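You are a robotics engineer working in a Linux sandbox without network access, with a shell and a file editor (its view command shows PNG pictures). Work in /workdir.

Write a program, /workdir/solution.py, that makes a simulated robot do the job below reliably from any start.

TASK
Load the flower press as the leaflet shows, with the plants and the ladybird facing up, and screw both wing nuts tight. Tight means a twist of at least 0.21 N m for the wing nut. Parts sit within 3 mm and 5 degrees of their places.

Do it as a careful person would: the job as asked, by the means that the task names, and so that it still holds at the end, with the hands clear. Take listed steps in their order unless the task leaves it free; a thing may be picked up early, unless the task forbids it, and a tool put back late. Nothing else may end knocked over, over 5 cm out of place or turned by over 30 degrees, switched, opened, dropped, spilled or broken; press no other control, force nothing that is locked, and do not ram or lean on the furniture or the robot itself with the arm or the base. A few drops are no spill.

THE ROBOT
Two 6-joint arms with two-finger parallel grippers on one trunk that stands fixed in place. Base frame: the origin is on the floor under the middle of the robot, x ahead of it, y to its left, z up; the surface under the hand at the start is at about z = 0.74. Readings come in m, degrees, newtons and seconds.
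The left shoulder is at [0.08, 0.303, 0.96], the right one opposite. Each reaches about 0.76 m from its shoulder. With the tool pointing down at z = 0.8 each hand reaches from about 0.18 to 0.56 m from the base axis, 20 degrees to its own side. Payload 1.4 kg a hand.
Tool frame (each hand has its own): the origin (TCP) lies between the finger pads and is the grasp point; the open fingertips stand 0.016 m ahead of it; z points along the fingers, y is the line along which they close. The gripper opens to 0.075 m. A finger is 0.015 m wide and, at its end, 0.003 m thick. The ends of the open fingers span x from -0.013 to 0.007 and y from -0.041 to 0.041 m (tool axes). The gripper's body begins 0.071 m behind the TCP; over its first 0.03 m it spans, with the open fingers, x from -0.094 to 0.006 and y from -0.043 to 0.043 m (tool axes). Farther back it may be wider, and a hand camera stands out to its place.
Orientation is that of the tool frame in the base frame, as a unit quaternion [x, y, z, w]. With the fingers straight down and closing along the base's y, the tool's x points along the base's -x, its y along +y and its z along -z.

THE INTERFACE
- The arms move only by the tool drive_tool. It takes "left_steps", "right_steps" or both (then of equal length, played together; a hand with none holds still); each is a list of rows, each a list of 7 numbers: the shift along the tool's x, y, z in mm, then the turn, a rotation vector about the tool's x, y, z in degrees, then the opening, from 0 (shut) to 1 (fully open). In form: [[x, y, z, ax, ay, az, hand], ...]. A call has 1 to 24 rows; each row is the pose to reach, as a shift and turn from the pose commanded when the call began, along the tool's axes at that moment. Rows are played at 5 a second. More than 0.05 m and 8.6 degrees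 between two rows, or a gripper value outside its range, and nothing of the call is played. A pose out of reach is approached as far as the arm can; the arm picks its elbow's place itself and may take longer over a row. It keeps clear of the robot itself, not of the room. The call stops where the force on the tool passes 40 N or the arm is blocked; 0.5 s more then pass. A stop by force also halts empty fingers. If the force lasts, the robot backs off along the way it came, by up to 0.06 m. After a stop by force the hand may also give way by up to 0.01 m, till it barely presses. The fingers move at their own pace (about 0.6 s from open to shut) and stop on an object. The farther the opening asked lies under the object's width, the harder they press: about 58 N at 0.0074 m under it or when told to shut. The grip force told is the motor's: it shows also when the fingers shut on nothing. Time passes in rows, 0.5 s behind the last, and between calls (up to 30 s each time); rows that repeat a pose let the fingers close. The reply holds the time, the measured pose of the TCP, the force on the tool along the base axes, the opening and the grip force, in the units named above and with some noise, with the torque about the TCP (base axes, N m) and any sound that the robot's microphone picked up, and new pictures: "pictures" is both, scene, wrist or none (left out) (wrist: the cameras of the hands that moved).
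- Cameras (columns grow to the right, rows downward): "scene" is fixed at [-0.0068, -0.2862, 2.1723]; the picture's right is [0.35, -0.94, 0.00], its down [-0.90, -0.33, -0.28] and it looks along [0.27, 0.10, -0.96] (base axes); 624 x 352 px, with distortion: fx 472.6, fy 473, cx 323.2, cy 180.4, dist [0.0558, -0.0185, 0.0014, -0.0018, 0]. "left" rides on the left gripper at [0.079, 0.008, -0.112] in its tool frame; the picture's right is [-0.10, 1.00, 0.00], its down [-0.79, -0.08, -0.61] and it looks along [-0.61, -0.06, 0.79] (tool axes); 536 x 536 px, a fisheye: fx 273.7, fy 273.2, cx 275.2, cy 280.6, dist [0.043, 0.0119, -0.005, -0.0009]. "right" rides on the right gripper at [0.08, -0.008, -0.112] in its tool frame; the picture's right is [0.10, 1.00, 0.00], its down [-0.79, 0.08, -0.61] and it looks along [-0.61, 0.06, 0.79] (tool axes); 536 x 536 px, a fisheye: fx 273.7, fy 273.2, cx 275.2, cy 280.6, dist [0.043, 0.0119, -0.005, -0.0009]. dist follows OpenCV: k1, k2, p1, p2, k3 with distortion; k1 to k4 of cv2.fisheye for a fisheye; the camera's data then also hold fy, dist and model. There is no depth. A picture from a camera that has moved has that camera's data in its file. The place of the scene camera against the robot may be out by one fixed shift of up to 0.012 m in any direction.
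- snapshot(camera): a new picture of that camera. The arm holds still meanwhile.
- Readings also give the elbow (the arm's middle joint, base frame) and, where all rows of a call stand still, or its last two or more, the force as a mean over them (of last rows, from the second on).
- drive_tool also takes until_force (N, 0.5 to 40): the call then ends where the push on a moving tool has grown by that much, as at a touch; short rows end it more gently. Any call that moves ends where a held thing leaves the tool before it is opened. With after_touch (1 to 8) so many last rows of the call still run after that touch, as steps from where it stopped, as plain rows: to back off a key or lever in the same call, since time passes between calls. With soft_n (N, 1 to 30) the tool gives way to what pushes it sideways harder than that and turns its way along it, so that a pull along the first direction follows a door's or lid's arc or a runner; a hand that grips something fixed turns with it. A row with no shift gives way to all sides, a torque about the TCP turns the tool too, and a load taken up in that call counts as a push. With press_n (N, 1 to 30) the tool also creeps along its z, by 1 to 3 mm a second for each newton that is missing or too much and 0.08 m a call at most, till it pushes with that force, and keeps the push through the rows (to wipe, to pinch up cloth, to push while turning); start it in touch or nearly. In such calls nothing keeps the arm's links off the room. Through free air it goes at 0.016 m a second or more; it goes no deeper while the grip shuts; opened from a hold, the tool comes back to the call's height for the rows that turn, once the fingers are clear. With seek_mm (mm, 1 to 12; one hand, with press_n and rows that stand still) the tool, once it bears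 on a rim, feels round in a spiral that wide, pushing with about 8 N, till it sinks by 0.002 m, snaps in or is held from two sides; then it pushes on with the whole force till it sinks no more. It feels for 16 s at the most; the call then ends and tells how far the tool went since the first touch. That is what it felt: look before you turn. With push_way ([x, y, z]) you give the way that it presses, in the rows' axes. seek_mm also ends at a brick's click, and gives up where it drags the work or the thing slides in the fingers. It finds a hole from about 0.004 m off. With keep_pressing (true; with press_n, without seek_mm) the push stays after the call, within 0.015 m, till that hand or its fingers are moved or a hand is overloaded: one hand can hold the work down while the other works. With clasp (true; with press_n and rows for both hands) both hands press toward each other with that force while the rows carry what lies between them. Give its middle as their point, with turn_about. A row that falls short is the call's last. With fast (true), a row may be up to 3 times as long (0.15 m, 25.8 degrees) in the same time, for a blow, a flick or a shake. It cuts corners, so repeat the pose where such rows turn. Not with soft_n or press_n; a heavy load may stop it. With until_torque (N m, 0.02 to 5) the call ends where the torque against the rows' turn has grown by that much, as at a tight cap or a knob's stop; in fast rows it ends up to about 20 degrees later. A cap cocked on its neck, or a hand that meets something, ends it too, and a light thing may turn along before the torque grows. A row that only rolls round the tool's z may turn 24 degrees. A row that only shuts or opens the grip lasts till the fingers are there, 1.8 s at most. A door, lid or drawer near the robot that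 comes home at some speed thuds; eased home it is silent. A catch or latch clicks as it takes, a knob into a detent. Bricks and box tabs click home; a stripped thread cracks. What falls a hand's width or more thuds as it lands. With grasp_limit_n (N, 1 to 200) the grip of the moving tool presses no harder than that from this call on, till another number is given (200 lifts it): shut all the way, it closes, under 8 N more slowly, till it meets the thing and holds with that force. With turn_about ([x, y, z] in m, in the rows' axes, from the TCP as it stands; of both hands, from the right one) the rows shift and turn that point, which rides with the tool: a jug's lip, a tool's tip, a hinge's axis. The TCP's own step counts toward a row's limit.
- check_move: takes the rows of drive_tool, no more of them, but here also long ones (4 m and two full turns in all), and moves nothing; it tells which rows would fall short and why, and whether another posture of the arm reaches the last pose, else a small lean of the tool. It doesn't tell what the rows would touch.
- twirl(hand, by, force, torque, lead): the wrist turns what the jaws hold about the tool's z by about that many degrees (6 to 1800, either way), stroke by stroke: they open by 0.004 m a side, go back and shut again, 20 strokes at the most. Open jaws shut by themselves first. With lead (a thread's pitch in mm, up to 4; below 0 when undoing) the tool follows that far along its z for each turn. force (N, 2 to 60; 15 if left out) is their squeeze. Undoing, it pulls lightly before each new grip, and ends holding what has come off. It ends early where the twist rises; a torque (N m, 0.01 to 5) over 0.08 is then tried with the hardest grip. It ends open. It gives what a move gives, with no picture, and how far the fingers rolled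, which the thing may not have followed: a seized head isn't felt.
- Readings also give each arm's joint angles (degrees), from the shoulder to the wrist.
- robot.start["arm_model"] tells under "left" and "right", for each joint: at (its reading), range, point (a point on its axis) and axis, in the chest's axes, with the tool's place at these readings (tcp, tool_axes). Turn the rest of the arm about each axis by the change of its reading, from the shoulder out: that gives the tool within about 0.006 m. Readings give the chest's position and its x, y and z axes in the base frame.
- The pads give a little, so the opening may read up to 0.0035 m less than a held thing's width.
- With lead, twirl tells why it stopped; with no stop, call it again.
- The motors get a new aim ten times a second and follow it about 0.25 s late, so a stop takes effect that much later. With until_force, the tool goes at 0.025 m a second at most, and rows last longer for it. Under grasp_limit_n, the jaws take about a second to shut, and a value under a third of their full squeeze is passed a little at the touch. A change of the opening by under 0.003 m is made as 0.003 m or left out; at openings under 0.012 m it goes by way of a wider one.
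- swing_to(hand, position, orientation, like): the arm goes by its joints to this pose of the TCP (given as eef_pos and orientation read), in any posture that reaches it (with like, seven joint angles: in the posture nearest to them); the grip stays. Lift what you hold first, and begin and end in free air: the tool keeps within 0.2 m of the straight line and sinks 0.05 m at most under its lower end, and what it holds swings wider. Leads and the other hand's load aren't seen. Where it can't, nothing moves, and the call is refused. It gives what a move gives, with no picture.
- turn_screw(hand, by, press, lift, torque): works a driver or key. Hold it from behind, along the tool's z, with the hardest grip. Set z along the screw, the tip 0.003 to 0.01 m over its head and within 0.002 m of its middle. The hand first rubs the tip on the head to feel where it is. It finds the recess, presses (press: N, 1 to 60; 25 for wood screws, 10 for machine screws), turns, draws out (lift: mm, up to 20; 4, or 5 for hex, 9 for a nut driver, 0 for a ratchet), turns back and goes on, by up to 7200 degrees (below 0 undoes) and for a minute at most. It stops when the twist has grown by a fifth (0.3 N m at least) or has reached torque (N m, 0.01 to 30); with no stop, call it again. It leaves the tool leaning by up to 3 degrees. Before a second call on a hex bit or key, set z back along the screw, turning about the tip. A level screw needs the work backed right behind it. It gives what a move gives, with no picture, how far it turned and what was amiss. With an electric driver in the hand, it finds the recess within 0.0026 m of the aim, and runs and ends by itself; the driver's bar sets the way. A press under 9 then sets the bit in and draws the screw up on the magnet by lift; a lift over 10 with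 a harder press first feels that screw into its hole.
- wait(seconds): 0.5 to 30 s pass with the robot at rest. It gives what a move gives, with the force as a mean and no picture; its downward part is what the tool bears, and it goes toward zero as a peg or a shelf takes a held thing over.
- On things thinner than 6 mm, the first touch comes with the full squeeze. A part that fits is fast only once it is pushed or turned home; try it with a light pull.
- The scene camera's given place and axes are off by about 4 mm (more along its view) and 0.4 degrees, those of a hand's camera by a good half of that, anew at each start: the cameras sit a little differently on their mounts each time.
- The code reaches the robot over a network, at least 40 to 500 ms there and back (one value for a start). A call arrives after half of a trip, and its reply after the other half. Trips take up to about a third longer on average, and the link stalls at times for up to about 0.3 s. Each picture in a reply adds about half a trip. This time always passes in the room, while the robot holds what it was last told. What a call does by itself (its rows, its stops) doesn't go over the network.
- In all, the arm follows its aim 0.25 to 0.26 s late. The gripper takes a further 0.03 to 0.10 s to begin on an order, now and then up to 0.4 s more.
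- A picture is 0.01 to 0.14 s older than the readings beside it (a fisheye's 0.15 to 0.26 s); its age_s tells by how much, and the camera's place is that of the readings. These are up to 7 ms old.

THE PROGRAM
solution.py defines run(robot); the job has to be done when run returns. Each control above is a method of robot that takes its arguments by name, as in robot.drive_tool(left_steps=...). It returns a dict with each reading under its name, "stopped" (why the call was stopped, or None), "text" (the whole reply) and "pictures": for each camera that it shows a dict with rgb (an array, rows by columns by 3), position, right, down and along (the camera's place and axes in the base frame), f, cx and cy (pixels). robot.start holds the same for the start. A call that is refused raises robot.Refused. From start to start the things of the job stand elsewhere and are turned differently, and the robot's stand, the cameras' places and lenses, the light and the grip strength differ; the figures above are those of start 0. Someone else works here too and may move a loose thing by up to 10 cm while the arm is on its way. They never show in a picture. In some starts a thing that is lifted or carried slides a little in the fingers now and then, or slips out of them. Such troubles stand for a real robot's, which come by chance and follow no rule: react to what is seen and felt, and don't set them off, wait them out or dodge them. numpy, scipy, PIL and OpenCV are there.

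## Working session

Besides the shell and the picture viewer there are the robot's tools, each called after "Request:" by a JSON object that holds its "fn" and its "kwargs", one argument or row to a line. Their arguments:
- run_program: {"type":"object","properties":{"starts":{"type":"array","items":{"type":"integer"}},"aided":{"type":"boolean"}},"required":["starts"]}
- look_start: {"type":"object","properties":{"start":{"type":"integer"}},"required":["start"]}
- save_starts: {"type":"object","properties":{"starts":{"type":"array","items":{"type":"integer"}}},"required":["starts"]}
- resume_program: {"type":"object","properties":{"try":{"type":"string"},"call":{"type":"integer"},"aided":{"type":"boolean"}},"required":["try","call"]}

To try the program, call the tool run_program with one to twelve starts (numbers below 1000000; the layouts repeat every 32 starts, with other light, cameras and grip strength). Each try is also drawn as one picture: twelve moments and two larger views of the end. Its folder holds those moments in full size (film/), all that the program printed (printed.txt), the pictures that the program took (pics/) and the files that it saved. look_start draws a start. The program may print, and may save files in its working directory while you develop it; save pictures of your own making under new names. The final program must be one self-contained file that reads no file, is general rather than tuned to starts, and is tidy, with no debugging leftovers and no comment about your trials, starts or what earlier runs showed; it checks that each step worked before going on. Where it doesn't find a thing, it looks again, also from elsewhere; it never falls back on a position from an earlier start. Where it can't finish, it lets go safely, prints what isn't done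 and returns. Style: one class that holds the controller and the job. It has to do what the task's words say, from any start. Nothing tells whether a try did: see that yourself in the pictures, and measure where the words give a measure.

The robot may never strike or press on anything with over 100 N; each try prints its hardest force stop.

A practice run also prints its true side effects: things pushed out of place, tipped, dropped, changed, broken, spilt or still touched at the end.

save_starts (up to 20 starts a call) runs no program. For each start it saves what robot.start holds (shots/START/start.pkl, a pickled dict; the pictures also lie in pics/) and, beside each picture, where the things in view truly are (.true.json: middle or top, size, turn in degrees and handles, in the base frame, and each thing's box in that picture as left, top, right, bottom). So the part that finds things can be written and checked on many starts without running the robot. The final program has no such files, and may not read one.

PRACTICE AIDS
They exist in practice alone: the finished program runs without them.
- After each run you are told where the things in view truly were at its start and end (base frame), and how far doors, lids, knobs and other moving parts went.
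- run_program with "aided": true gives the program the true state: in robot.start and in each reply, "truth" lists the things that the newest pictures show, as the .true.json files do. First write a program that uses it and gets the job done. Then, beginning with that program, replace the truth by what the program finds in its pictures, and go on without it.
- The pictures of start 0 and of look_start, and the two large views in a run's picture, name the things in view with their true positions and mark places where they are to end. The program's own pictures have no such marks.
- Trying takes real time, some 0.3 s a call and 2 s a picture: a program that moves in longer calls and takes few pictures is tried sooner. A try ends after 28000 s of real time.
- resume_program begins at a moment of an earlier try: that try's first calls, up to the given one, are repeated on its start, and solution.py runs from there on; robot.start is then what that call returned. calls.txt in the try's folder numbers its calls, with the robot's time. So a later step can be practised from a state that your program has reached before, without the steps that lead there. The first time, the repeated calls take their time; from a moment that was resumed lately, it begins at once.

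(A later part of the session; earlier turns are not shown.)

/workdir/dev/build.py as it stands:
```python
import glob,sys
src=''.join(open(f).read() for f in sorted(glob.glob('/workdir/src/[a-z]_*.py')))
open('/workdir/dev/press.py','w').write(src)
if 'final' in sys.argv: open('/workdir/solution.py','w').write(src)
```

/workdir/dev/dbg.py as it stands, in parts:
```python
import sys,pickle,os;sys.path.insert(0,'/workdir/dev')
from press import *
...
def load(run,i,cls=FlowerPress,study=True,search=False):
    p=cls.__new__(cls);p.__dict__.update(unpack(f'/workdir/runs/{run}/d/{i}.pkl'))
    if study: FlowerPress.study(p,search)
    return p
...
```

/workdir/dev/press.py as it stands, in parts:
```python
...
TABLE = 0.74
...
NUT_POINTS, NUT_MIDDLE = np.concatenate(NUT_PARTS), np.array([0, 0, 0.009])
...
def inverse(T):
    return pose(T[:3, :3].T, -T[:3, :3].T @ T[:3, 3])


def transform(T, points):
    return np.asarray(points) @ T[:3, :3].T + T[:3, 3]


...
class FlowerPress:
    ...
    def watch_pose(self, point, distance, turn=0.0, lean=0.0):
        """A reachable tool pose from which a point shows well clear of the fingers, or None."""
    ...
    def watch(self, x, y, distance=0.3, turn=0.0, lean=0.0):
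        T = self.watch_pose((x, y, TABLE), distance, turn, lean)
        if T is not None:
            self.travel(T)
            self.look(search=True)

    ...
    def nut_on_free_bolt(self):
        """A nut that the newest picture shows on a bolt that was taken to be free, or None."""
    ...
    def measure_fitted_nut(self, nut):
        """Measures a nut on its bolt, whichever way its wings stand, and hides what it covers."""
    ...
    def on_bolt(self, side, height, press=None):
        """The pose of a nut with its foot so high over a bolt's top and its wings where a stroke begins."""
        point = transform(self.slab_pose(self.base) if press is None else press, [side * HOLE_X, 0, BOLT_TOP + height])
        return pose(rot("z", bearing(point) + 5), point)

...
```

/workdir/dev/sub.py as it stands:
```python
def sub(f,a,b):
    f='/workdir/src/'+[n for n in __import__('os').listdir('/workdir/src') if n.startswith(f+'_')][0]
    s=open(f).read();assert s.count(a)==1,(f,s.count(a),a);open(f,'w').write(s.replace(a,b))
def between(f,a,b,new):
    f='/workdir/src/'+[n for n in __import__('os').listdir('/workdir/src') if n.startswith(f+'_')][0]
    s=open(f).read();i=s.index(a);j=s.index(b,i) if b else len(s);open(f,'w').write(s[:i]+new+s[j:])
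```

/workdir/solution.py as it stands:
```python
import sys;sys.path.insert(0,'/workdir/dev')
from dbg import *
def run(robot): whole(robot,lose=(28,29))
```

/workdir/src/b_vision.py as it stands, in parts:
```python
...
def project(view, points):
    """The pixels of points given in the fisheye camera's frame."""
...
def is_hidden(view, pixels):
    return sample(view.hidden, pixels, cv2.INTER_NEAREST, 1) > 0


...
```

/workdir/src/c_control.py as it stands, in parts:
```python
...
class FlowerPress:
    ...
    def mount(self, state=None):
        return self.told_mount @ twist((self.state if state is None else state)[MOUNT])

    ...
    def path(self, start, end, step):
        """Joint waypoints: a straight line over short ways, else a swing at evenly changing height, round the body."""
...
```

View /workdir/runs/053_start286/film.png

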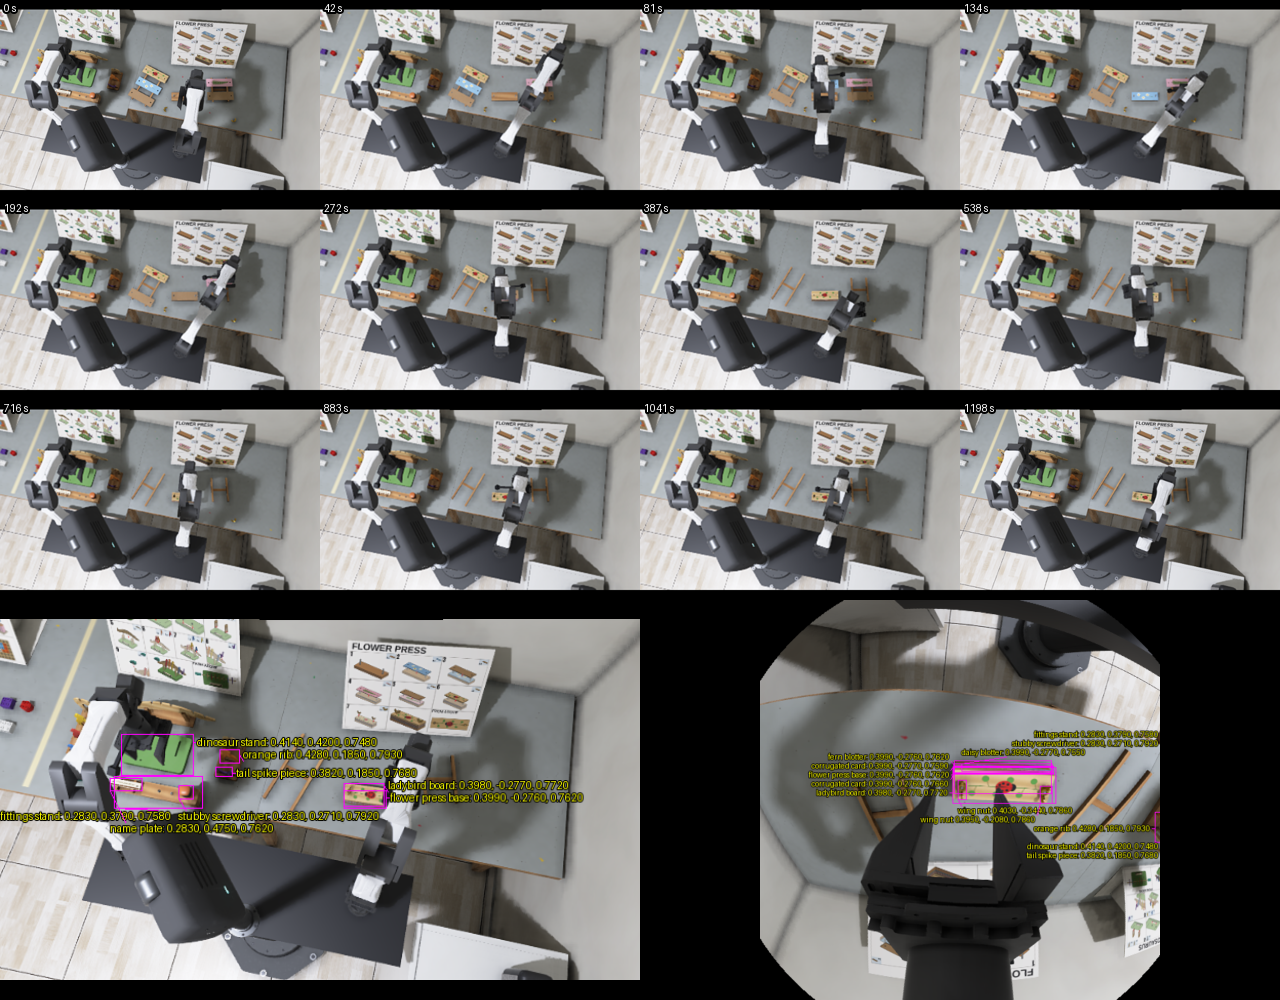

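```bash
cd /workdir; cat src/g_screw.py
```

```text
    # ------------------------------------------------------------ bringing the press within reach

    def on_bolt(self, side, height, press=None):
        """The pose of a nut with its foot so high over a bolt's top and its wings where a stroke begins."""
        point = transform(self.slab_pose(self.base) if press is None else press, [side * HOLE_X, 0, BOLT_TOP + height])
        return pose(rot("z", bearing(point) + 5), point)

    def screw_grip(self, T, turn=0):
        """The grip on a nut at T, turned by so much, that keeps the fingertips well off the board under it."""
        return shift(z=0.0035) @ self.nut_grip(T @ pose(rot("z", turn)), 0, SCREW_LEAN)

    def stroke_margin(self, side, press=None):
        """The least joint margin of a half turn round a bolt."""
        T = self.on_bolt(side, 0, press)
        return min(self.margin(self.screw_grip(T, -angle), TIGHT_PRESS + 6) for angle in range(0, 181, 45))

    def press_grip(self, goal):
        """A pose in the press's frame that pinches its long sides both where it stands and at a goal, or None."""
        here, boxes, others = self.slab_pose(self.base), self.obstacles(), self.obstacles(self.base)
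        for _, grip in self.sheet_grips(-0.004, (0,)):
            if (all(self.margin(shift(z=z) @ T @ grip) > 3 for T in (here, goal) for z in (0, 0.022))
                    and self.clearance(here @ grip, SHEET_OPENING, boxes) > 0
                    and self.clearance(goal @ grip, SHEET_OPENING, others) > 0):
                return grip
        return None

    def move_press(self, goal, grip):
        """Pinches the press by its long sides and sets it down at a goal."""
        planned = self.slab_pose(self.base)
        self.travel(self.raised(planned @ grip, 0.055), grip=SHEET_OPENING / FULL_OPENING)
        self.look()
        here = self.slab_pose(self.base)
        if self.base.seen and np.linalg.norm(here[:3, 3] - planned[:3, 3]) < 0.01:
            self.reach(self.raised(here @ grip, 0.04), 0.002, 0.004, 2, step=0.008)
            self.reach(here @ grip, 0.002, 0.002, 2, 3, step=0.005)
            if abs(self.set_grip(0, SHEET_SQUEEZE, 7) - WIDTH) < 0.004:
                lift = shift(z=0.022)
                self.move(lift @ here @ grip, lift @ goal @ grip, step=0.006, learn=False)
                self.lower_onto(shift(z=-0.001) @ goal @ grip, 0.004)
                self.place_slab(self.base, goal, 0.004, 3.0)
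            self.let_go(SHEET_OPENING, 0.055)
        self.find_press()

    def shift_press(self, suits):
        """Moves the press to the nearest free place that suits; tells whether there is one."""
        here, steps = self.slab_pose(self.base), np.arange(-0.2, 0.201, 0.01)
        moves = sorted(itertools.product(steps, steps, range(-90, 91, 15)),
                       key=lambda move: np.hypot(move[0], move[1]) + 0.001 * abs(move[2]))
        for x, y, turn in moves:
            goal = shift(x, y) @ here @ pose(rot("z", turn))
            radii = reach_of(transform(goal, HOLES).T)
            if 0.24 < radii.min() and radii.max() < 0.495 and self.has_room(self.base, goal, 0.008) and suits(goal):
                grip = self.press_grip(goal)
                if grip is not None:
                    self.move_press(goal, grip)
                    return True
        return False

    @staticmethod
    def leaves_room(press, nuts):
        """Whether the press at a pose leaves the hand room to pick up these nuts."""
        box = (press, LENGTH / 2, WIDTH / 2, TABLE + BOLT_TOP)
        return all(box_distance(box, transform(nut.pose, NUT_MIDDLE)[None])[0] > 0.04 for nut in nuts)

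    def bring_within_reach(self, side):
        """Moves the press, no more than need be, if the hand can't turn a nut on this bolt where it stands."""
        def suits(goal, nuts=()):
            return self.leaves_room(goal, nuts) and self.stroke_margin(side, goal) > 14

        for _ in range(4):
            loose = [nut for nut in self.nuts if nut.sure and not nut.misses]
            if self.stroke_margin(side) > 9 or not (self.shift_press(partial(suits, nuts=loose)) or self.shift_press(suits)):
                break
        if self.stroke_margin(side) < 3:
            raise RuntimeError("a bolt is out of the hand's reach")

    def make_room(self, nut):
        """Moves the press away from a nut that lies on the table too close to it."""
        if nut.pose[2, 3] < TABLE + 0.025 and not self.leaves_room(self.slab_pose(self.base), [nut]):
            self.shift_press(partial(self.leaves_room, nuts=[nut]))

    def put_press_back(self, home):
        for _ in range(3):
            error = untwist(inverse(home) @ self.slab_pose(self.base))
            if np.linalg.norm(error[3:]) < 0.035 and abs(np.degrees(error[2])) < 20:
                return
            goals = [home @ twist(share * error) for share in (0.15, 0.3, 0.45, 0.0)]
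            goals = [goal for goal in goals if self.has_room(self.base, goal, 0.003) and self.press_grip(goal) is not None]
            if not goals:
                return
            self.move_press(goals[0], self.press_grip(goals[0]))

    # ------------------------------------------------------------ screwing

    def bear_down(self, T, start, end, **options):
        """Changes the force with which the hand presses down at T."""
        return self.follow([self.joints_for(T)] * 3, rest=1, press=np.linspace(start, end, 4)[1:], **options)

    def turn_range(self, nut, tool, most):
        """How far the hand at a tool pose can turn a nut clockwise."""
        in_nut = inverse(nut.pose) @ tool
        angle = 0
        while angle < most and self.margin(nut.pose @ pose(rot("z", -angle - 5)) @ in_nut) > 3:
            angle += 5
        return min(angle, most)

    def read_twist(self, nut):
        """The torque against a clockwise turn about a nut's axis."""
        lever = self.tool()[:3, 3] - nut.pose[:3, 3]
        return self.reply["right_ft_torque"][2] + np.cross(lever, self.reply["right_contact_force"])[2]

    def turn_nut(self, nut, by, force, **options):
        """Turns the gripped nut clockwise about its axis while pressing it down; tells whether it ran freely."""
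        start = self.tool()
        in_nut = inverse(nut.pose) @ start
        by = self.turn_range(nut, start, by)
        angles = np.linspace(0, by, int(np.ceil(by / 7.9)) + 1)[1:]
        free = self.bear_down(start, LIGHT_PRESS, force) and by > 0 and self.follow(
            [self.joints_for(nut.pose @ pose(rot("z", -angle)) @ in_nut) for angle in angles],
            rest=0, press=force, **options)
        if free:
            nut.idle_twists.append(self.read_twist(nut))
        nut.pose = nut.pose @ pose(rot("z", wrap(heading(self.tool()) - heading(start) + 90) - 90))
        self.bear_down(nut.pose @ in_nut, force * free, 0)
        return free

    def press_in_camera(self, nut):
        """The press as a new picture alone shows it, whether it stands or hangs from the held nut; or None."""
        self.play([self.command] * 2, picture=True)
        self.take_view()
        standing, bolt = self.expect(self.base)[0], shift(nut.side * HOLE_X, 0, BOLT_TOP - 0.002)
        hanging = shift(*nut.in_camera[:3, 3] - (standing @ bolt)[:3, 3]) @ standing
        for turn in (0, *range(-12, -181, -12)):
            fits = [self.fit_stack(T @ bolt @ pose(rot("z", turn)) @ inverse(bolt), pose_doubt(3, 0.004), (8, 5, 3))
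                    for T in (standing, hanging)]
            fits = [fit for fit in fits if fit is not None and fit.valid]
            if fits:
                return max(fits, key=lambda fit: fit.score).pose
        return None

    def gap_to_bolt(self, nut):
        """How far a new picture shows the held nut from its seat on the bolt, across the line of sight; 0 if unsure.

        Also notes how far the press has been dragged round that bolt.
        """
        press = self.press_in_camera(nut)
        if press is None or not self.holds_nut():
            return 0.0
        bolt = pose(rot("z", heading(self.camera() @ press)), self.on_bolt(nut.side, -BOLT_TOP)[:3, 3])
        self.place_slab(self.base, bolt @ shift(-nut.side * HOLE_X), 0.004, 3.0)
        seat = transform(press, [nut.side * HOLE_X, 0, BOLT_TOP - 0.0025])
        return np.linalg.norm(np.cross(seat, nut.in_camera[:3, 3])) / np.linalg.norm(seat)

    def gauge_nut(self, nut):
        """Rests the held nut on the board, where a picture tells just how far it is from the camera."""
        inward = -0.036 * nut.side * self.slab_pose(self.base)[:3, 0]
        rest = shift(*inward) @ self.on_bolt(nut.side, self.stack_height() - BOLT_TOP) @ inverse(self.mount() @ nut.in_camera)
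        above = shift(z=0.017) @ rest
        if min(self.margin(rest), self.margin(above)) < 1:
            return
        self.move(above, rest, step=0.004, rest=0)
        self.bear_down(rest, 0, LIGHT_PRESS)
        press = self.press_in_camera(nut)
        if press is not None and nut.seen:
            gap = transform(inverse(press) @ nut.in_camera, NUT_POINTS)[:, 2].min() - self.stack_height() + GAUGE_SINK
            sight = nut.in_camera[:3, 3]
            nut.in_camera = nut.gripped = shift(*-np.clip(gap, -0.005, 0.005) * sight / (sight @ press[:3, 2])) @ nut.in_camera
        self.move(above, step=0.004, rest=0)

    def has_caught(self, nut):
        """Pulls lightly: a nut that has caught its thread takes the press along, and is set down again."""
        start, height = self.tool(), 0.007
        for rise, least, most in ((0.008, 0.0001, 0.0025), (0.015, 0.0, 0.006)):
            while self.tool()[2, 3] < start[2, 3] + rise and height < rise + 0.008:
                height = max(height + 0.003, rise + 0.002)
                self.move(self.raised(start, height), step=0.003, learn=False)
            if least <= self.gap_to_bolt(nut) < most:
                self.move(start, step=0.003, learn=False)
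                return True
        return False

    def holds_upright(self, nut):
        return self.holds_nut() and abs(swing_of(self.mount() @ nut.in_camera) - SCREW_LEAN) < 15

    def seat_nut(self, nut, nudge):
        """Lines the held nut up over its bolt and sets it lightly on the tip; tells whether it got there."""
        def target(height):
            return shift(*nudge) @ self.on_bolt(nut.side, height) @ inverse(self.mount() @ nut.in_camera)

        def misfit(tool):
            held = self.mount() @ nut.in_camera
            error = untwist(inverse(target(0.003) @ held) @ tool @ held)
            return np.r_[np.degrees(error[:3]) / [2.5, 2.5, 6], error[3:] / [0.0006, 0.0006, 0.002]]

        if not self.holds_upright(nut) or min(self.margin(target(z)) for z in (0, 0.008)) < 1:
            return False
        self.move(target(0.008), target(0.003), step=0.004)
        self.look()
        if not (nut.seen and self.base.seen):
            return False
        self.settle(misfit, 6)
        self.move(target(-0.001), step=0.001, rest=0, learn=False)
        self.bear_down(target(-0.001), 0, LIGHT_PRESS)
        return True

    def start_nut(self, nut, side):
        """Sets the held nut on a bolt and turns it until its thread has caught; tells whether it has."""
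        nut.side, nut.height, nut.idle_twists = side, -0.002, []
        for attempt in range(10):
            over = self.on_bolt(side, 0) @ inverse(self.mount() @ nut.in_camera)
            if not self.holds_upright(nut) or self.margin(over) < 1 or (attempt > 1 and not nut.seen):
                return False
            self.travel(self.raised(over, 0.02))
            self.look(search=True)
            if not self.base.seen:
                self.find_press()
                continue
            if self.holds_upright(nut) and attempt % 3 < 2:
                self.gauge_nut(nut)
            if self.seat_nut(nut, spiral(attempt)):
                held = self.camera() @ nut.in_camera
                nut.pose = pose(rot("z", heading(held)), held[:3, 3])
                self.turn_nut(nut, 180, LIGHT_PRESS + 1)
                caught = self.has_caught(nut)
                self.place_slab(self.base, self.slab_pose(self.base), 0.004, 3.0)
                if caught:
                    return True
        return False

    def turn_back(self, nut, by=180):
        """Opens the hand, turns it back round the nut on its bolt if it has gone far enough, and looks."""
        self.set_grip(STROKE_OPENING, rows=1)
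        back = by * np.floor((wrap(heading(self.on_bolt(nut.side, 0)) - heading(nut.pose) - 90) + 110) / 180)
        turns = np.linspace(0, back, int(back / 12) + 1)[1:] if back > 0 else [0]
        waypoints = [self.joints_for(shift(*-self.stroke_miss * turn / 180) @ self.screw_grip(nut.pose, turn)) for turn in turns]
        if min(map(joint_margin, waypoints)) < 0:
            nut.seen = None
            return
        self.place_slab(self.base, self.slab_pose(self.base), 0.002, 2.0 + 4 * (self.adrift or not self.base.seen))
        self.follow(waypoints, rest=5, learn=False, fast=True, picture=True)
        self.study(False)
        if nut.seen and back > 0:
            self.stroke_miss += 0.5 * np.clip(self.tool()[:3, 3] - self.stroke_grip(nut)[:3, 3], -0.004, 0.004)

    def stroke_grip(self, nut):
        """Of the two ways to grip a nut on its bolt, the one that leaves the most room to turn it."""
        ahead = wrap(heading(nut.pose) - heading(self.on_bolt(nut.side, 0)) + 70, 180) - 70
        nut.pose = pose(rot("z", heading(self.on_bolt(nut.side, 0)) + ahead), nut.pose[:3, 3])
        return self.screw_grip(nut.pose)

    def return_to_nut(self, nut):
        """Backs off, finds the press, and comes down round the nut again; tells whether it is still on its bolt."""
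        self.let_go(STROKE_OPENING)
        self.find_press()
        self.bring_within_reach(nut.side)
        for turn in (0, -60, -120):
            above = self.raised(self.screw_grip(self.on_bolt(nut.side, 0), turn), 0.027)
            self.travel(above, grip=STROKE_OPENING / FULL_OPENING)
            self.look()
            if nut.seen:
                self.travel(self.raised(self.stroke_grip(nut), 0.03))
                self.move(self.stroke_grip(nut), step=0.005)
                self.look()
            if nut.seen:
                return True
        return False

    def tighten(self, nut, wanted):
        """Turns the gripped nut step by step while pressing it down hard, until it bears the wanted twist.

        Gives the twist that it bore over the last steps, or None if the fingers slid down its wings or off them.
        The hand then presses less the next time; it presses more if the twist stayed low all the way.
        """
        start = self.tool()
        in_nut, idle = inverse(nut.pose) @ start, max(np.median(nut.idle_twists or [0]), WRIST_FRICTION)
        force, twists, borne = self.tight_press + 6, [0.0] * 3, 0.0
        self.bear_down(start, 0, force)
        for angle in np.arange(3, self.turn_range(nut, start, 56), 3):
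            force = np.clip(force + 0.5 * (self.tight_press - self.reply["right_contact_force"][2]), self.tight_press, 46)
            if not self.follow([self.joints_for(nut.pose @ pose(rot("z", -angle)) @ in_nut)], rest=2, press=force):
                force = 0
                break
            twists.append(self.read_twist(nut) - idle)
            if twists[-1] < min(np.mean(twists[-3:-1]) - 0.11, TIGHT) or not self.holds_nut():
                self.tight_press, borne = max(self.tight_press - 4, RUN_PRESS), None
                break
            borne = np.mean(twists[-4:])
            if (borne >= wanted and twists[-1] > TIGHT) or (angle > 20 and borne < SEATED):
                break
        else:
            self.tight_press = min(self.tight_press + 2, TIGHT_PRESS + 4)
        nut.pose = nut.pose @ pose(rot("z", heading(self.tool()) - heading(start)))
        self.bear_down(nut.pose @ in_nut, force, 0)
        return borne

    def run_down(self, nut):
        """Screws a nut that has caught down its bolt, half a turn at a time, and tight; tells whether it is."""
        self.held, margin, seated = None, TWIST_MARGIN, False
        for _ in range(36):
            before = heading(self.slab_pose(self.base))
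            self.turn_back(nut)
            dragged = self.base.seen and wrap(before - heading(self.slab_pose(self.base))) > 10
            if not (nut.seen and self.base.misses < 2 and self.stroke_margin(nut.side) > 1) and not self.return_to_nut(nut):
                return False
            nut.height = np.clip(nut.pose[2, 3] - TABLE - BOLT_TOP, -0.008, 0)
            grip = self.stroke_grip(nut)
            miss = untwist(inverse(grip) @ self.tool())
            if np.linalg.norm(miss[3:]) > 0.002 or abs(np.degrees(miss[2])) > 4:
                self.reach(grip, tries=2, step=0.008)
            if abs(self.set_grip(0, STROKE_SQUEEZE, 4) - WING_SPAN) > 0.004:
                continue
            if not (seated or dragged):
                end = heading(self.on_bolt(nut.side, 0)) - 180
                seated = not self.turn_nut(nut, wrap(heading(nut.pose) - end - 110) + 110, RUN_PRESS, until_torque=0.12)
                continue
            borne = self.tighten(nut, TIGHT + margin)
            if borne is not None and borne >= TIGHT + margin:
                self.twists.append(borne)
                self.let_go(STROKE_OPENING)
                self.place_slab(self.base, self.slab_pose(self.base), 0.005, 5.0)
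                return True
            seated = borne is None or borne >= SEATED
            if seated:
                margin *= 0.85
            self.turn_back(nut, 0)
        raise RuntimeError("a wing nut doesn't get tight")

    def fasten(self):
        """Screws one more wing nut tight: one that is on a bolt already, else one on the bolt that is easier to reach."""
        for _ in range(6):
            self.find_press()
            nut = self.nut_on_free_bolt()
            if nut is None:
                side = max({-1, 1} - set(self.fitted), key=self.stroke_margin)
                self.bring_within_reach(side)
                nut = self.take_nut()
                if not self.start_nut(nut, side):
                    self.put_away()
                    continue
            self.fitted[nut.side] = nut
            if (self.held is nut or self.return_to_nut(nut)) and self.run_down(nut):
                return
            del self.fitted[nut.side]
        raise RuntimeError("a wing nut doesn't go onto its bolt")

    # ------------------------------------------------------------ the job

    def put_away(self):
        """Lays whatever the hand holds in a free place."""
        if self.held is not None and self.reply["right_width"] > 0.005:
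            boxes, in_tool = self.obstacles(), self.mount() @ self.held.in_camera
            if self.held.kind == "nut":
                place = self.standing_place(in_tool, 180, boxes, self.free_spots(self.held, boxes), self.joints)
            else:
                place = self.laying_place(in_tool, self.sheet_places(self.held), boxes)
            if place is not None:
                return self.put_nut_down(place) if self.held.kind == "nut" else self.lay_sheet(place)
        self.let_go(min(self.reply["right_width"] + 0.014, FULL_OPENING))

    def check_press(self):
        """Looks whether the loaded press stands with both nuts down on the ladybird board."""
        unseen = set(self.fitted)
        for turn in (0, 50, -50, 90):
            if unseen:
                self.find_press(turn)
                unseen -= {side for side, nut in self.fitted.items()
                           if nut.seen and nut.pose[2, 3] < TABLE + self.stack_height() + 0.004}
        if unseen:
            raise RuntimeError("a wing nut isn't seen down on the board")

    def do_job(self):
        self.park_left_hand()
        self.survey()
        self.choose_way_round()
        for kind in LEAFLET:
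            self.load_sheet(kind)
        self.read_facing()
        home = self.slab_pose(self.base)
        while len(self.fitted) < 2:
            self.fasten()
        self.find_press()
        self.put_press_back(home)
        self.check_press()

    def run(self):
        try:
            self.do_job()
            print("The press is loaded; its wing nuts bore %.2f and %.2f N m." % tuple(self.twists))
        except (RuntimeError, self.robot.Refused) as trouble:
            print("Not done: %s. %d of 5 sheets are loaded and %d of 2 wing nuts are tight."
                  % (trouble, len(self.stack), len(self.twists)))
            self.put_away()
        self.travel(pose(DOWN, (0.32, -0.35, TABLE + 0.2)))


def run(robot):
    FlowerPress(robot).run()
```

```bash
cd /workdir; sed -n 113,260p runs/053_start316/log.txt | grep "^[<>]\|GAP" | grep -v "turn_nut\|put_nut" | cut -c1-110 | head -50; sed -n '/def measure_fitted_nut/,/^    def [a-z_]*(self.*):$/p' src/f_nuts.py | head -5; grep -n "    def " src/f_nuts.py
```

```text
< pick_nut 247 True
> pick_nut 256 (362.9 -582.1 740.1 | h103.5 tilt 0.9 roll -0.9) 
< pick_nut 267 True
> start_nut 267 nut -1
< seat_nut 283 True
   GAP 64 3.4 hand -4.8 7.6 s-17 TRUE dxy [-0.24 -0.92] foot 5 top 25 yaw -160.0 tilt 3 b-134.0 TRUE dxy [-2.2
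   GAP 65 16.0 hand -4.9 7.6 s-17 TRUE dxy [-0.24  0.08] foot -3 top 15 yaw -160.0 tilt 0 b-134.0 TRUE dxy [ 0
< has_caught 292 False
< seat_nut 309 True
   GAP 69 6.2 hand -5.1 8.0 s-20 TRUE dxy [-0.08  0.92] foot -4 top 14 yaw 34.0 tilt 0 b-135.0 TRUE dxy [-3.08
   GAP 70 11.3 hand -5.0 8.0 s-20 TRUE dxy [-0.08  0.92] foot -4 top 14 yaw 34.0 tilt 0 b-135.0 TRUE dxy [-2.0
< has_caught 316 False
< seat_nut 329 True
   GAP 73 14.9 hand -5.1 8.0 s-20 TRUE dxy [-0.08 -0.08] foot -4 top 14 yaw -133.0 tilt 0 b-135.0 TRUE dxy [-1
   GAP 74 20.2 hand -5.1 8.0 s-20 TRUE dxy [-0.08 -0.08] foot -4 top 14 yaw -133.0 tilt 0 b-135.0 TRUE dxy [-1
< has_caught 336 False
< seat_nut 345 False
< seat_nut 353 False
< seat_nut 365 True
   GAP 83 20.3 hand -4.8 7.7 s-20 TRUE dxy [-0.24  0.08] foot -4 top 14 yaw 167.0 tilt 0 b-134.0 TRUE dxy [-8.
   GAP 84 22.6 hand -4.9 7.6 s-20 TRUE dxy [-0.24  0.08] foot -4 top 14 yaw 167.0 tilt 0 b-134.0 TRUE dxy [-8.
< has_caught 373 False
< seat_nut 390 True
   GAP 88 0.0 hand -4.8 7.5 s-18 TRUE dxy [-0.73 -0.38] foot -4 top 14 yaw 161.0 tilt 0 b-137.0 TRUE dxy [-23.
   GAP 89 0.0 hand -4.8 7.5 s-19 TRUE dxy [-0.73 -0.38] foot -4 top 14 yaw 161.0 tilt 0 b-137.0 TRUE dxy [-24.
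< has_caught 399 True
< start_nut 399 True
> run_down 399 nut
> return_to_nut 401 nut
< return_to_nut 410 True
> tighten 477 nut 0.27
< tighten 489 0.2817205661570305
< run_down 491 True
< fasten 491 None
> fasten 491
> resume_command 491
< resume_command 492 None
> pick_nut 498 (485.1 -129.0 749.8 | h9.9 tilt 118.2 roll -1.9)  False
< pick_nut 509 True
> pick_nut 519 (382.6 -168.0 750.2 | h28.4 tilt 120.6 roll -0.8)  True
< pick_nut 527 True
> pick_nut 536 (356.4 -334.3 750.1 | h29.3 tilt 119.0 roll 2.4)  True
< pick_nut 547 True
> pick_nut 556 (373.6 -171.0 746.7 | h30.2 tilt 88.6 roll 18.1)  True
< pick_nut 567 True
    def measure_fitted_nut(self, nut):
        """Measures a nut on its bolt, whichever way its wings stand, and hides what it covers."""
        view = self.view
        nut.seen = None
        T = inverse(view.camera) @ self.on_bolt(nut.side, nut.height)
4:    def grounded(self, T):
13:    def is_behind_press(self, nut):
23:    def spot_nuts(self):
61:    def nuts_near(self, point):
64:    def sits_on_bolt(self, T):
69:    def nut_on_free_bolt(self):
78:    def measure_held_nut(self):
102:    def measure_fitted_nut(self, nut):
121:    def nut_grip(T, flip, lean):
137:    def free_spots(self, nut, boxes):
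146:    def easiest_place(self, tool, middle, boxes, spots, start):
158:    def standing_place(self, in_tool, most, boxes, spots, start):
171:    def plan_righting(self, T, boxes, spots, skip=0):
187:    def plan_transfer(self, T, boxes, spots):
205:    def plan_rescue(self, T, boxes, spots, skip=0):
207:        def grip(T, R, ahead, height):
224:    def pick_nut(self, nut, grip, neat=True):
250:    def holds_nut(self):
253:    def put_nut_down(self, place):
262:    def take_nut(self):
```

```bash
cd /workdir; sed -n 1,120p src/f_nuts.py; sed -n '224,$p' src/f_nuts.py; python dev/cs.py "053s316:53,61,62,63 053s317:50" 5 100,60,436,396 0.8
```

```text
    # ------------------------------------------------------------ finding nuts

    def grounded(self, T):
        """A nut's measured pose, set down on the table or the press if it is nearly there."""
        lowest = transform(T, NUT_POINTS)[:, 2].min()
        gap = min(lowest - TABLE, lowest - TABLE - self.stack_height(), key=abs)
        sight = T[:3, 3] - self.view.camera[:3, 3]
        sight /= np.linalg.norm(sight)
        way = 2 * sight * sight[2] + [0, 0, 1]
        return shift(*-gap * way / way[2]) @ T if abs(gap) < 0.008 or lowest < TABLE else T

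    def is_behind_press(self, nut):
        """Whether the press hides a good part of a nut in the newest picture."""
        if self.base is None:
            return False
        points = transform(nut.pose, NUT_POINTS)
        sight = self.view.camera[:3, 3] - nut.pose[:3, 3]
        depths = [box_distance(self.press_boxes()[0], points + height * sight / sight[2])
                  for height in np.arange(0.005, BOLT_TOP, 0.005)]
        return (np.min(depths, axis=0) < -0.001).mean() > 0.2

    def spot_nuts(self):
        """Updates the list of loose nuts from the newest picture."""
        view = self.view
        eye = view.camera[:3, 3]
        for nut in self.nuts:
            T = inverse(view.camera) @ nut.pose
            points = transform(T, NUT_POINTS)
            shown = (not is_hidden(view, project(view, points)).any() and 0 < points[:, 2].min() < 0.3
                     and in_plain_sight(view, nut.pose[:3, 3]) and not self.is_behind_press(nut))
            nut.seen = False if shown else None
            if shown and points[:, 2].min() < 0.17:
                nut.fit = fit_nut(view, T, pose_doubt(4, 0.0015), (8, 5, 3))
                if nut.fit.match > 0.6 and nut.fit.score > 0.87:
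                    nut.pose, nut.seen, nut.sure, nut.misses = self.grounded(view.camera @ nut.fit.pose), True, True, 0
        top, spots = TABLE + self.stack_height(), []
        if self.base is not None:
            to_press = inverse(self.slab_pose(self.base))
            spots = [spot for spot in brass_spots(view, top)
                     if (abs(transform(to_press, spot)[:2]) < [LENGTH / 2 + 0.003, WIDTH / 2 + 0.003]).all()]
        fits = [lying_nut(view, spot) for spot in spots + brass_spots(view, TABLE)
                if not any(np.linalg.norm(self.on_bolt(side, 0)[:3, 3] - spot) < 0.02 for side in self.fitted)
                and not any(nut.seen or nut.sure and self.is_behind_press(nut) for nut in self.nuts_near(spot))]
        for fit in sorted(fits, key=lambda fit: -fit.match - fit.score):
            T = self.grounded(view.camera @ fit.pose)
            known = self.nuts_near(transform(T, NUT_MIDDLE))
            pixels = [project(view, transform(other.pose, NUT_MIDDLE))
                      for other in [fit] + [nut.fit for nut in self.nuts if nut.seen]]
            if (fit.match < 0.45 or fit.score < 0.6 or fit.seen.mean() < 0.9 or self.sits_on_bolt(T)
                    or any(np.linalg.norm(pixel - pixels[0]) < 8 for pixel in pixels[1:])):
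                continue
            nut = known[0] if known else SimpleNamespace(kind="nut", eye=eye, sure=False, awkward=False)
            self.nuts += [] if known else [nut]
            nut.pose, nut.fit, nut.seen, nut.misses = T, fit, True, 0
            nut.sure = nut.sure or np.linalg.norm(eye - nut.eye) > 0.05 or np.linalg.norm(eye - T[:3, 3]) < 0.22
        for nut in self.nuts:
            nut.misses += nut.seen is False
        self.nuts = sorted((nut for nut in self.nuts if nut.sure or not nut.misses), key=lambda nut: nut.misses)[:4]

    def nuts_near(self, point):
        return [nut for nut in self.nuts if np.linalg.norm(transform(nut.pose, NUT_MIDDLE) - point) < 0.018]

    def sits_on_bolt(self, T):
        """Whether a nut at T sits on a bolt of the loaded press, which would come along if it were picked up."""
        return bool(self.facing) and abs(T[2, 2]) > 0.97 and any(
            np.linalg.norm((self.on_bolt(side, 0) - T)[:2, 3]) < 0.008 for side in (-1, 1))

    def nut_on_free_bolt(self):
        """A nut that the newest picture shows on a bolt that was taken to be free, or None."""
        for side in {-1, 1} - set(self.fitted):
            nut = SimpleNamespace(kind="nut", side=side, height=-0.004, idle_twists=[])
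            self.measure_fitted_nut(nut)
            if nut.seen:
                return nut
        return None

    def measure_held_nut(self):
        """Measures how the nut in the hand lies before the camera, and hides what it covers.

        It may have swung about its wing tips or slid up or down. Its distance is kept as it was gripped.
        """
        nut, view = self.held, self.view
        up = view.camera[2, :3]
        guesses = [shift(*slide * up) @ nut.gripped @ shift(z=WING_GRIP) @ pose(rot("x", swing)) @ shift(z=-WING_GRIP)
                   for slide in (0, -0.004, 0.004) for swing in range(-120, 121, 15)]
        guesses.sort(key=lambda guess: -nut_match(view, guess)[0])
        options = []
        for guess in [nut.gripped] + guesses[:3]:
            doubt = pose_doubt([4, 2, 4], [0.0015, 0.00025, 0.00025])
            doubt[3:, 3:] += np.outer(*[0.0004 * up @ guess[:3, :3]] * 2)
            fit = fit_nut(view, guess, doubt, (6, 4, 3))
            change = np.linalg.norm(untwist(inverse(nut.gripped) @ guess) / np.repeat([1, 0.01], 3))
            options.append((fit.match + 0.5 * fit.score - 0.08 * np.sqrt(change), fit))
        nut.fit = max(options, key=lambda option: option[0])[1]
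        nut.seen = nut.fit.match > 0.4 and nut.fit.score > 0.55
        if nut.seen:
            nut.in_camera = nut.fit.pose
        for part in NUT_PARTS:
            hide(view, transform(nut.in_camera, part), 2)

    def measure_fitted_nut(self, nut):
        """Measures a nut on its bolt, whichever way its wings stand, and hides what it covers."""
        view = self.view
        nut.seen = None
        T = inverse(view.camera) @ self.on_bolt(nut.side, nut.height)
        if T[2, 3] < 0.4 * np.linalg.norm(T[:3, 3]) or T[2, 3] > 0.45:
            return
        guesses = [T @ pose(rot("z", angle)) for angle in range(0, 180, 12)]
        guesses.sort(key=lambda guess: -nut_match(view, guess, slide=True)[0])
        nut.fit = max((fit_nut(view, guess, pose_doubt([2, 2, 8], 0.002), (8, 5, 3)) for guess in guesses[:2]),
                      key=lambda fit: fit.match + 0.5 * fit.score)
        if nut.fit.seen.mean() > 0.4:
            nut.seen = bool(nut.fit.match > 0.5 and nut.fit.score > 0.6 and tilt(view.camera @ nut.fit.pose) < 12)
        for part in NUT_PARTS:
            hide(view, transform(nut.fit.pose if nut.seen else guesses[0], part), 2 if nut.seen else 4)

    # ------------------------------------------------------------ handling nuts

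    @staticmethod
    def pick_nut(self, nut, grip, neat=True):
        """Pinches a nut, if neat by its wing tips, and lifts it; tells whether it is in the hand."""
        planned = nut.pose
        self.travel(self.raised(grip(planned), 0.025), grip=NUT_OPENING / FULL_OPENING)
        self.look(search=True)
        if nut.seen and nut.pose[:2, 0] @ planned[:2, 0] < 0:
            nut.pose = nut.pose @ pose(rot("z", 180))
        if nut.seen is False or np.linalg.norm(untwist(inverse(planned) @ nut.pose) / np.repeat([0.3, 0.012], 3)) > 1:
            return False
        grasp, upright = grip(nut.pose), tilt(nut.pose) < 20
        if self.margin(grasp) < 1:
            return False
        self.lower_onto(grasp, 0.0012, 0.0025 * (neat and not upright))
        held = inverse(self.tool()) @ nut.pose @ pose(rot("z", 180 * (nut.pose[:3, 0] @ grasp[:3, 1] > 0)))
        nut.in_camera = nut.gripped = inverse(self.mount()) @ shift(y=-transform(held, NUT_MIDDLE)[1]) @ held
        self.nuts = [other for other in self.nuts if other is not nut]
        self.set_grip(0, STROKE_SQUEEZE if upright else NUT_SQUEEZE, 7)
        if self.holds_nut() or not neat:
            self.move(self.raised(self.tool(), 0.02), step=0.006)
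        if self.holds_nut() or not neat:
            self.held = nut
            return True
        self.let_go(NUT_OPENING)
        self.watch(*nut.pose[:2, 3], 0.2)
        return False

    def holds_nut(self):
        return abs(self.reply["right_width"] - WING_SPAN) < 0.005

    def put_nut_down(self, place):
        """Sets the held nut down so that it just touches the table, lets go, and looks at it."""
        if self.travel(self.raised(place, 0.02)) or self.holds_nut() and self.travel(self.raised(place, 0.02)):
            self.look()
            lowest = transform(place @ self.mount() @ self.held.in_camera, NUT_POINTS)[:, 2].min()
            self.lower_onto(shift(z=np.clip(TABLE - lowest, -0.003, 0.01)) @ place, 0.005, 0.001)
        self.let_go(NUT_OPENING)
        self.look(search=True)

    def take_nut(self):
        """Gets a nut into the hand with its wings up, first standing it up on the table if it lies."""
        near = self.tool()[:2, 3]
        for attempt in range(30):
            nuts = self.search(lambda: [nut for nut in self.nuts if nut.sure and not nut.misses],
                               near, *(nut.pose[:2, 3] for nut in self.nuts))
            if not nuts:
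                raise RuntimeError("a wing nut can't be found")
            nut = min(nuts, key=lambda nut: (tilt(nut.pose) > 20) + 2 * nut.awkward + np.linalg.norm(nut.pose[:2, 3] - near))
            if attempt % 8 == 5:
                self.make_room(nut)
            boxes, upright, near = self.obstacles(nut), tilt(nut.pose) < 20, nut.pose[:2, 3]
            grips = [partial(self.nut_grip, flip=flip, lean=SCREW_LEAN) for flip in (0, 180)]
            grips = [grip for grip in grips if upright and self.can_reach(grip(nut.pose), NUT_OPENING, boxes)]
            if grips:
                if self.pick_nut(nut, max(grips, key=lambda grip: self.margin(grip(nut.pose)))):
                    return nut
                continue
            spots = self.free_spots(nut, boxes)
            plan = (not upright and attempt % 4 < 3 and self.plan_righting(nut.pose, boxes, spots, attempt // 2)
                    or attempt % 8 < 7 and self.plan_transfer(nut.pose, boxes, spots)
                    or self.plan_rescue(nut.pose, boxes, spots, attempt)
                    or nut.awkward and self.plan_rescue(nut.pose, self.obstacles(nut, racks=False), spots, attempt))
            if not plan:
                if nut.awkward:
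                    self.make_room(nut)
                nut.awkward = True
                self.outline_parts()
                self.watch(*near, 0.18, 50 * (attempt % 3 - 1))
            elif self.pick_nut(nut, plan.grip, plan.neat):
                self.put_nut_down(plan.place)
                near = self.tool()[:2, 3]
        raise RuntimeError("a wing nut couldn't be stood up")
```

View /workdir/view/a.jpg

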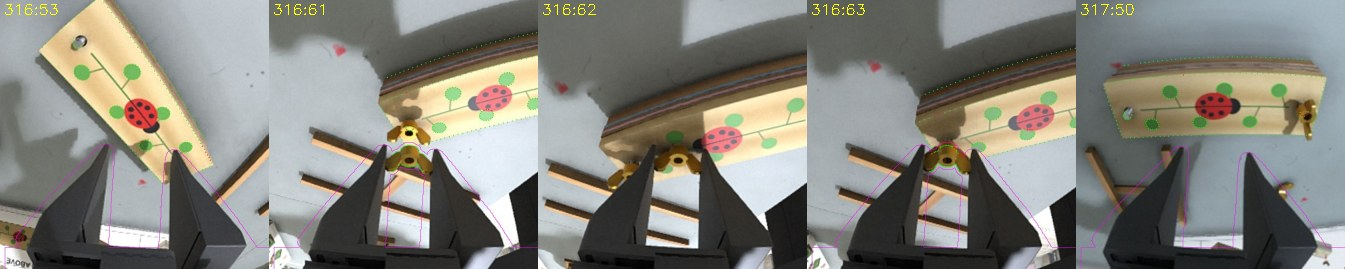

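```bash
cd /workdir; cat > dev/e2.py <<'E'
import sys;sys.path.insert(0,'/workdir/dev')
from sub import *
sub('f','''        """A nut that the newest picture shows on a bolt that was taken to be free, or None."""''','''        """Looks for a nut on the bolts that were taken to be free; None if there is none."""''')
sub('f','''idle_twists=[])
            self.measure_fitted_nut(nut)''','''idle_twists=[])
            T = self.on_bolt(side, nut.height)
            if is_hidden(self.view, project(self.view, transform(inverse(self.view.camera) @ T, NUT_POINTS))).any():
                self.watch(*T[:2, 3], 0.22)
            self.measure_fitted_nut(nut)''')
E
python dev/e2.py; python dev/build.py; python dev/build.py final; wc solution.py; python -m pyflakes solution.py 2>&1 | head; python -c "import solution"; grep -n "open(\|pickle\|truth\|sys\.\|^class \|print(" solution.py; grep -n "#" solution.py | grep -v -- "-----" | cut -c1-170; head -24 solution.py; awk 'length>125' solution.py | wc -l
cat > dev/x4.py <<'E'
import sys;sys.path.insert(0,'/workdir/dev')
from dbg import *
for run,i in (('053_start316',53),('053_start317',50)):
    p=load(run,i,search=True)
    def w(x,y,d):
        T=p.watch_pose((x,y,TABLE),d);C=T@p.mount();print('watch',x,y,project(p.view,transform(inverse(C),np.array([[x,y,TABLE+.05]]))))
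    p.watch=w
    print(run,p.nut_on_free_bolt() is not None)
E
python dev/x4.py
```

```text
  2441  15489 127887 solution.py
python3.13: No module named pyflakes
714:class FlowerPress:
2432:            print("The press is loaded; its wing nuts bore %.2f and %.2f N m." % tuple(self.twists))
2434:            print("Not done: %s. %d of 5 sheets are loaded and %d of 2 wing nuts are tight."
15:# The parts. A slab's frame lies in the middle of its underside, with x through both holes.
26:# Points of the table to look at: x, y, distance, turn of the hand, lean of the hand.
29:# Colours as (log R/G, log B/G) against the grey table.
33:# The round leaves printed on the ladybird board, with the ladybird's head toward -x.
35:# A wing nut's frame lies under its hub, with x along the wings. WING is one wing's outline in x and z.
44:# The right arm.
58:# Pressing down on a nut keeps the press from turning with it: forces in N.
60:# The twists, in N m, of a nut that has reached the board and of a tight one.
62:# The least that the wrist's own friction is taken to add to a twist, and what is added for the reading's doubt.
64:# A nut that rests on the board seems, by its shadow, to lie this much lower.
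66:# Leaning by this much puts the wrist right over a nut, so that the arm stays still while the hand turns.
68:# The joints' stiffness in N m per degree.
693:# The robot's trunk and the right arm's foot as boxes, and the corners of the open hand.
703:# What the pictures calibrate: per joint an offset, a sag per N m, a play and a slowly changing rest;
704:# the camera's mount; a shift of the whole arm and the most that the elbow yields to it;
705:# then x, y and heading of each slab that lies still.
710:# How far a joint lands from its aim when it is made to take a small step.
724:        # How far each joint stays behind its command, going down and going up.
731:        # The offsets turn the hand but hardly move it in the middle of its range: the shift makes up for them.
"""Loads the flower press with the right hand and screws its two wing nuts tight.

The hand's camera finds every part. Its pictures also calibrate the arm, whose readings are
several degrees off, and every step is checked in a new picture before the next one begins.
Lengths are in metres, angles in degrees, poses are 4 x 4 matrices in the base frame.
"""
import itertools
from functools import partial
from types import SimpleNamespace

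import cv2
import numpy as np
from scipy.spatial.transform import Rotation

# The parts. A slab's frame lies in the middle of its underside, with x through both holes.
TABLE = 0.74
LENGTH, WIDTH = 0.165, 0.054
HOLE_X, HOLE_RADIUS = 0.068, 0.00375
HOLES = np.array([(-HOLE_X, 0, 0), (HOLE_X, 0, 0)])
BOLT_RADIUS, BOLT_TOP, STACK_FOOT = 0.003, 0.045, 0.014
REST_HEIGHT = 0.012
THICKNESS = {"base": 0.012, "daisy": 0.003, "fern": 0.003, "card": 0.004, "ladybird": 0.009}
LEAFLET = ("daisy", "card", "fern", "card", "ladybird")
NAMES = {"base": "press", "daisy": "daisy blotter", "fern": "fern blotter", "card": "corrugated card",
3
watch 0.4721997932151306 -0.21034594432955933 [[ 275.15  197.15]]
053_start316 False
053_start317 True
```

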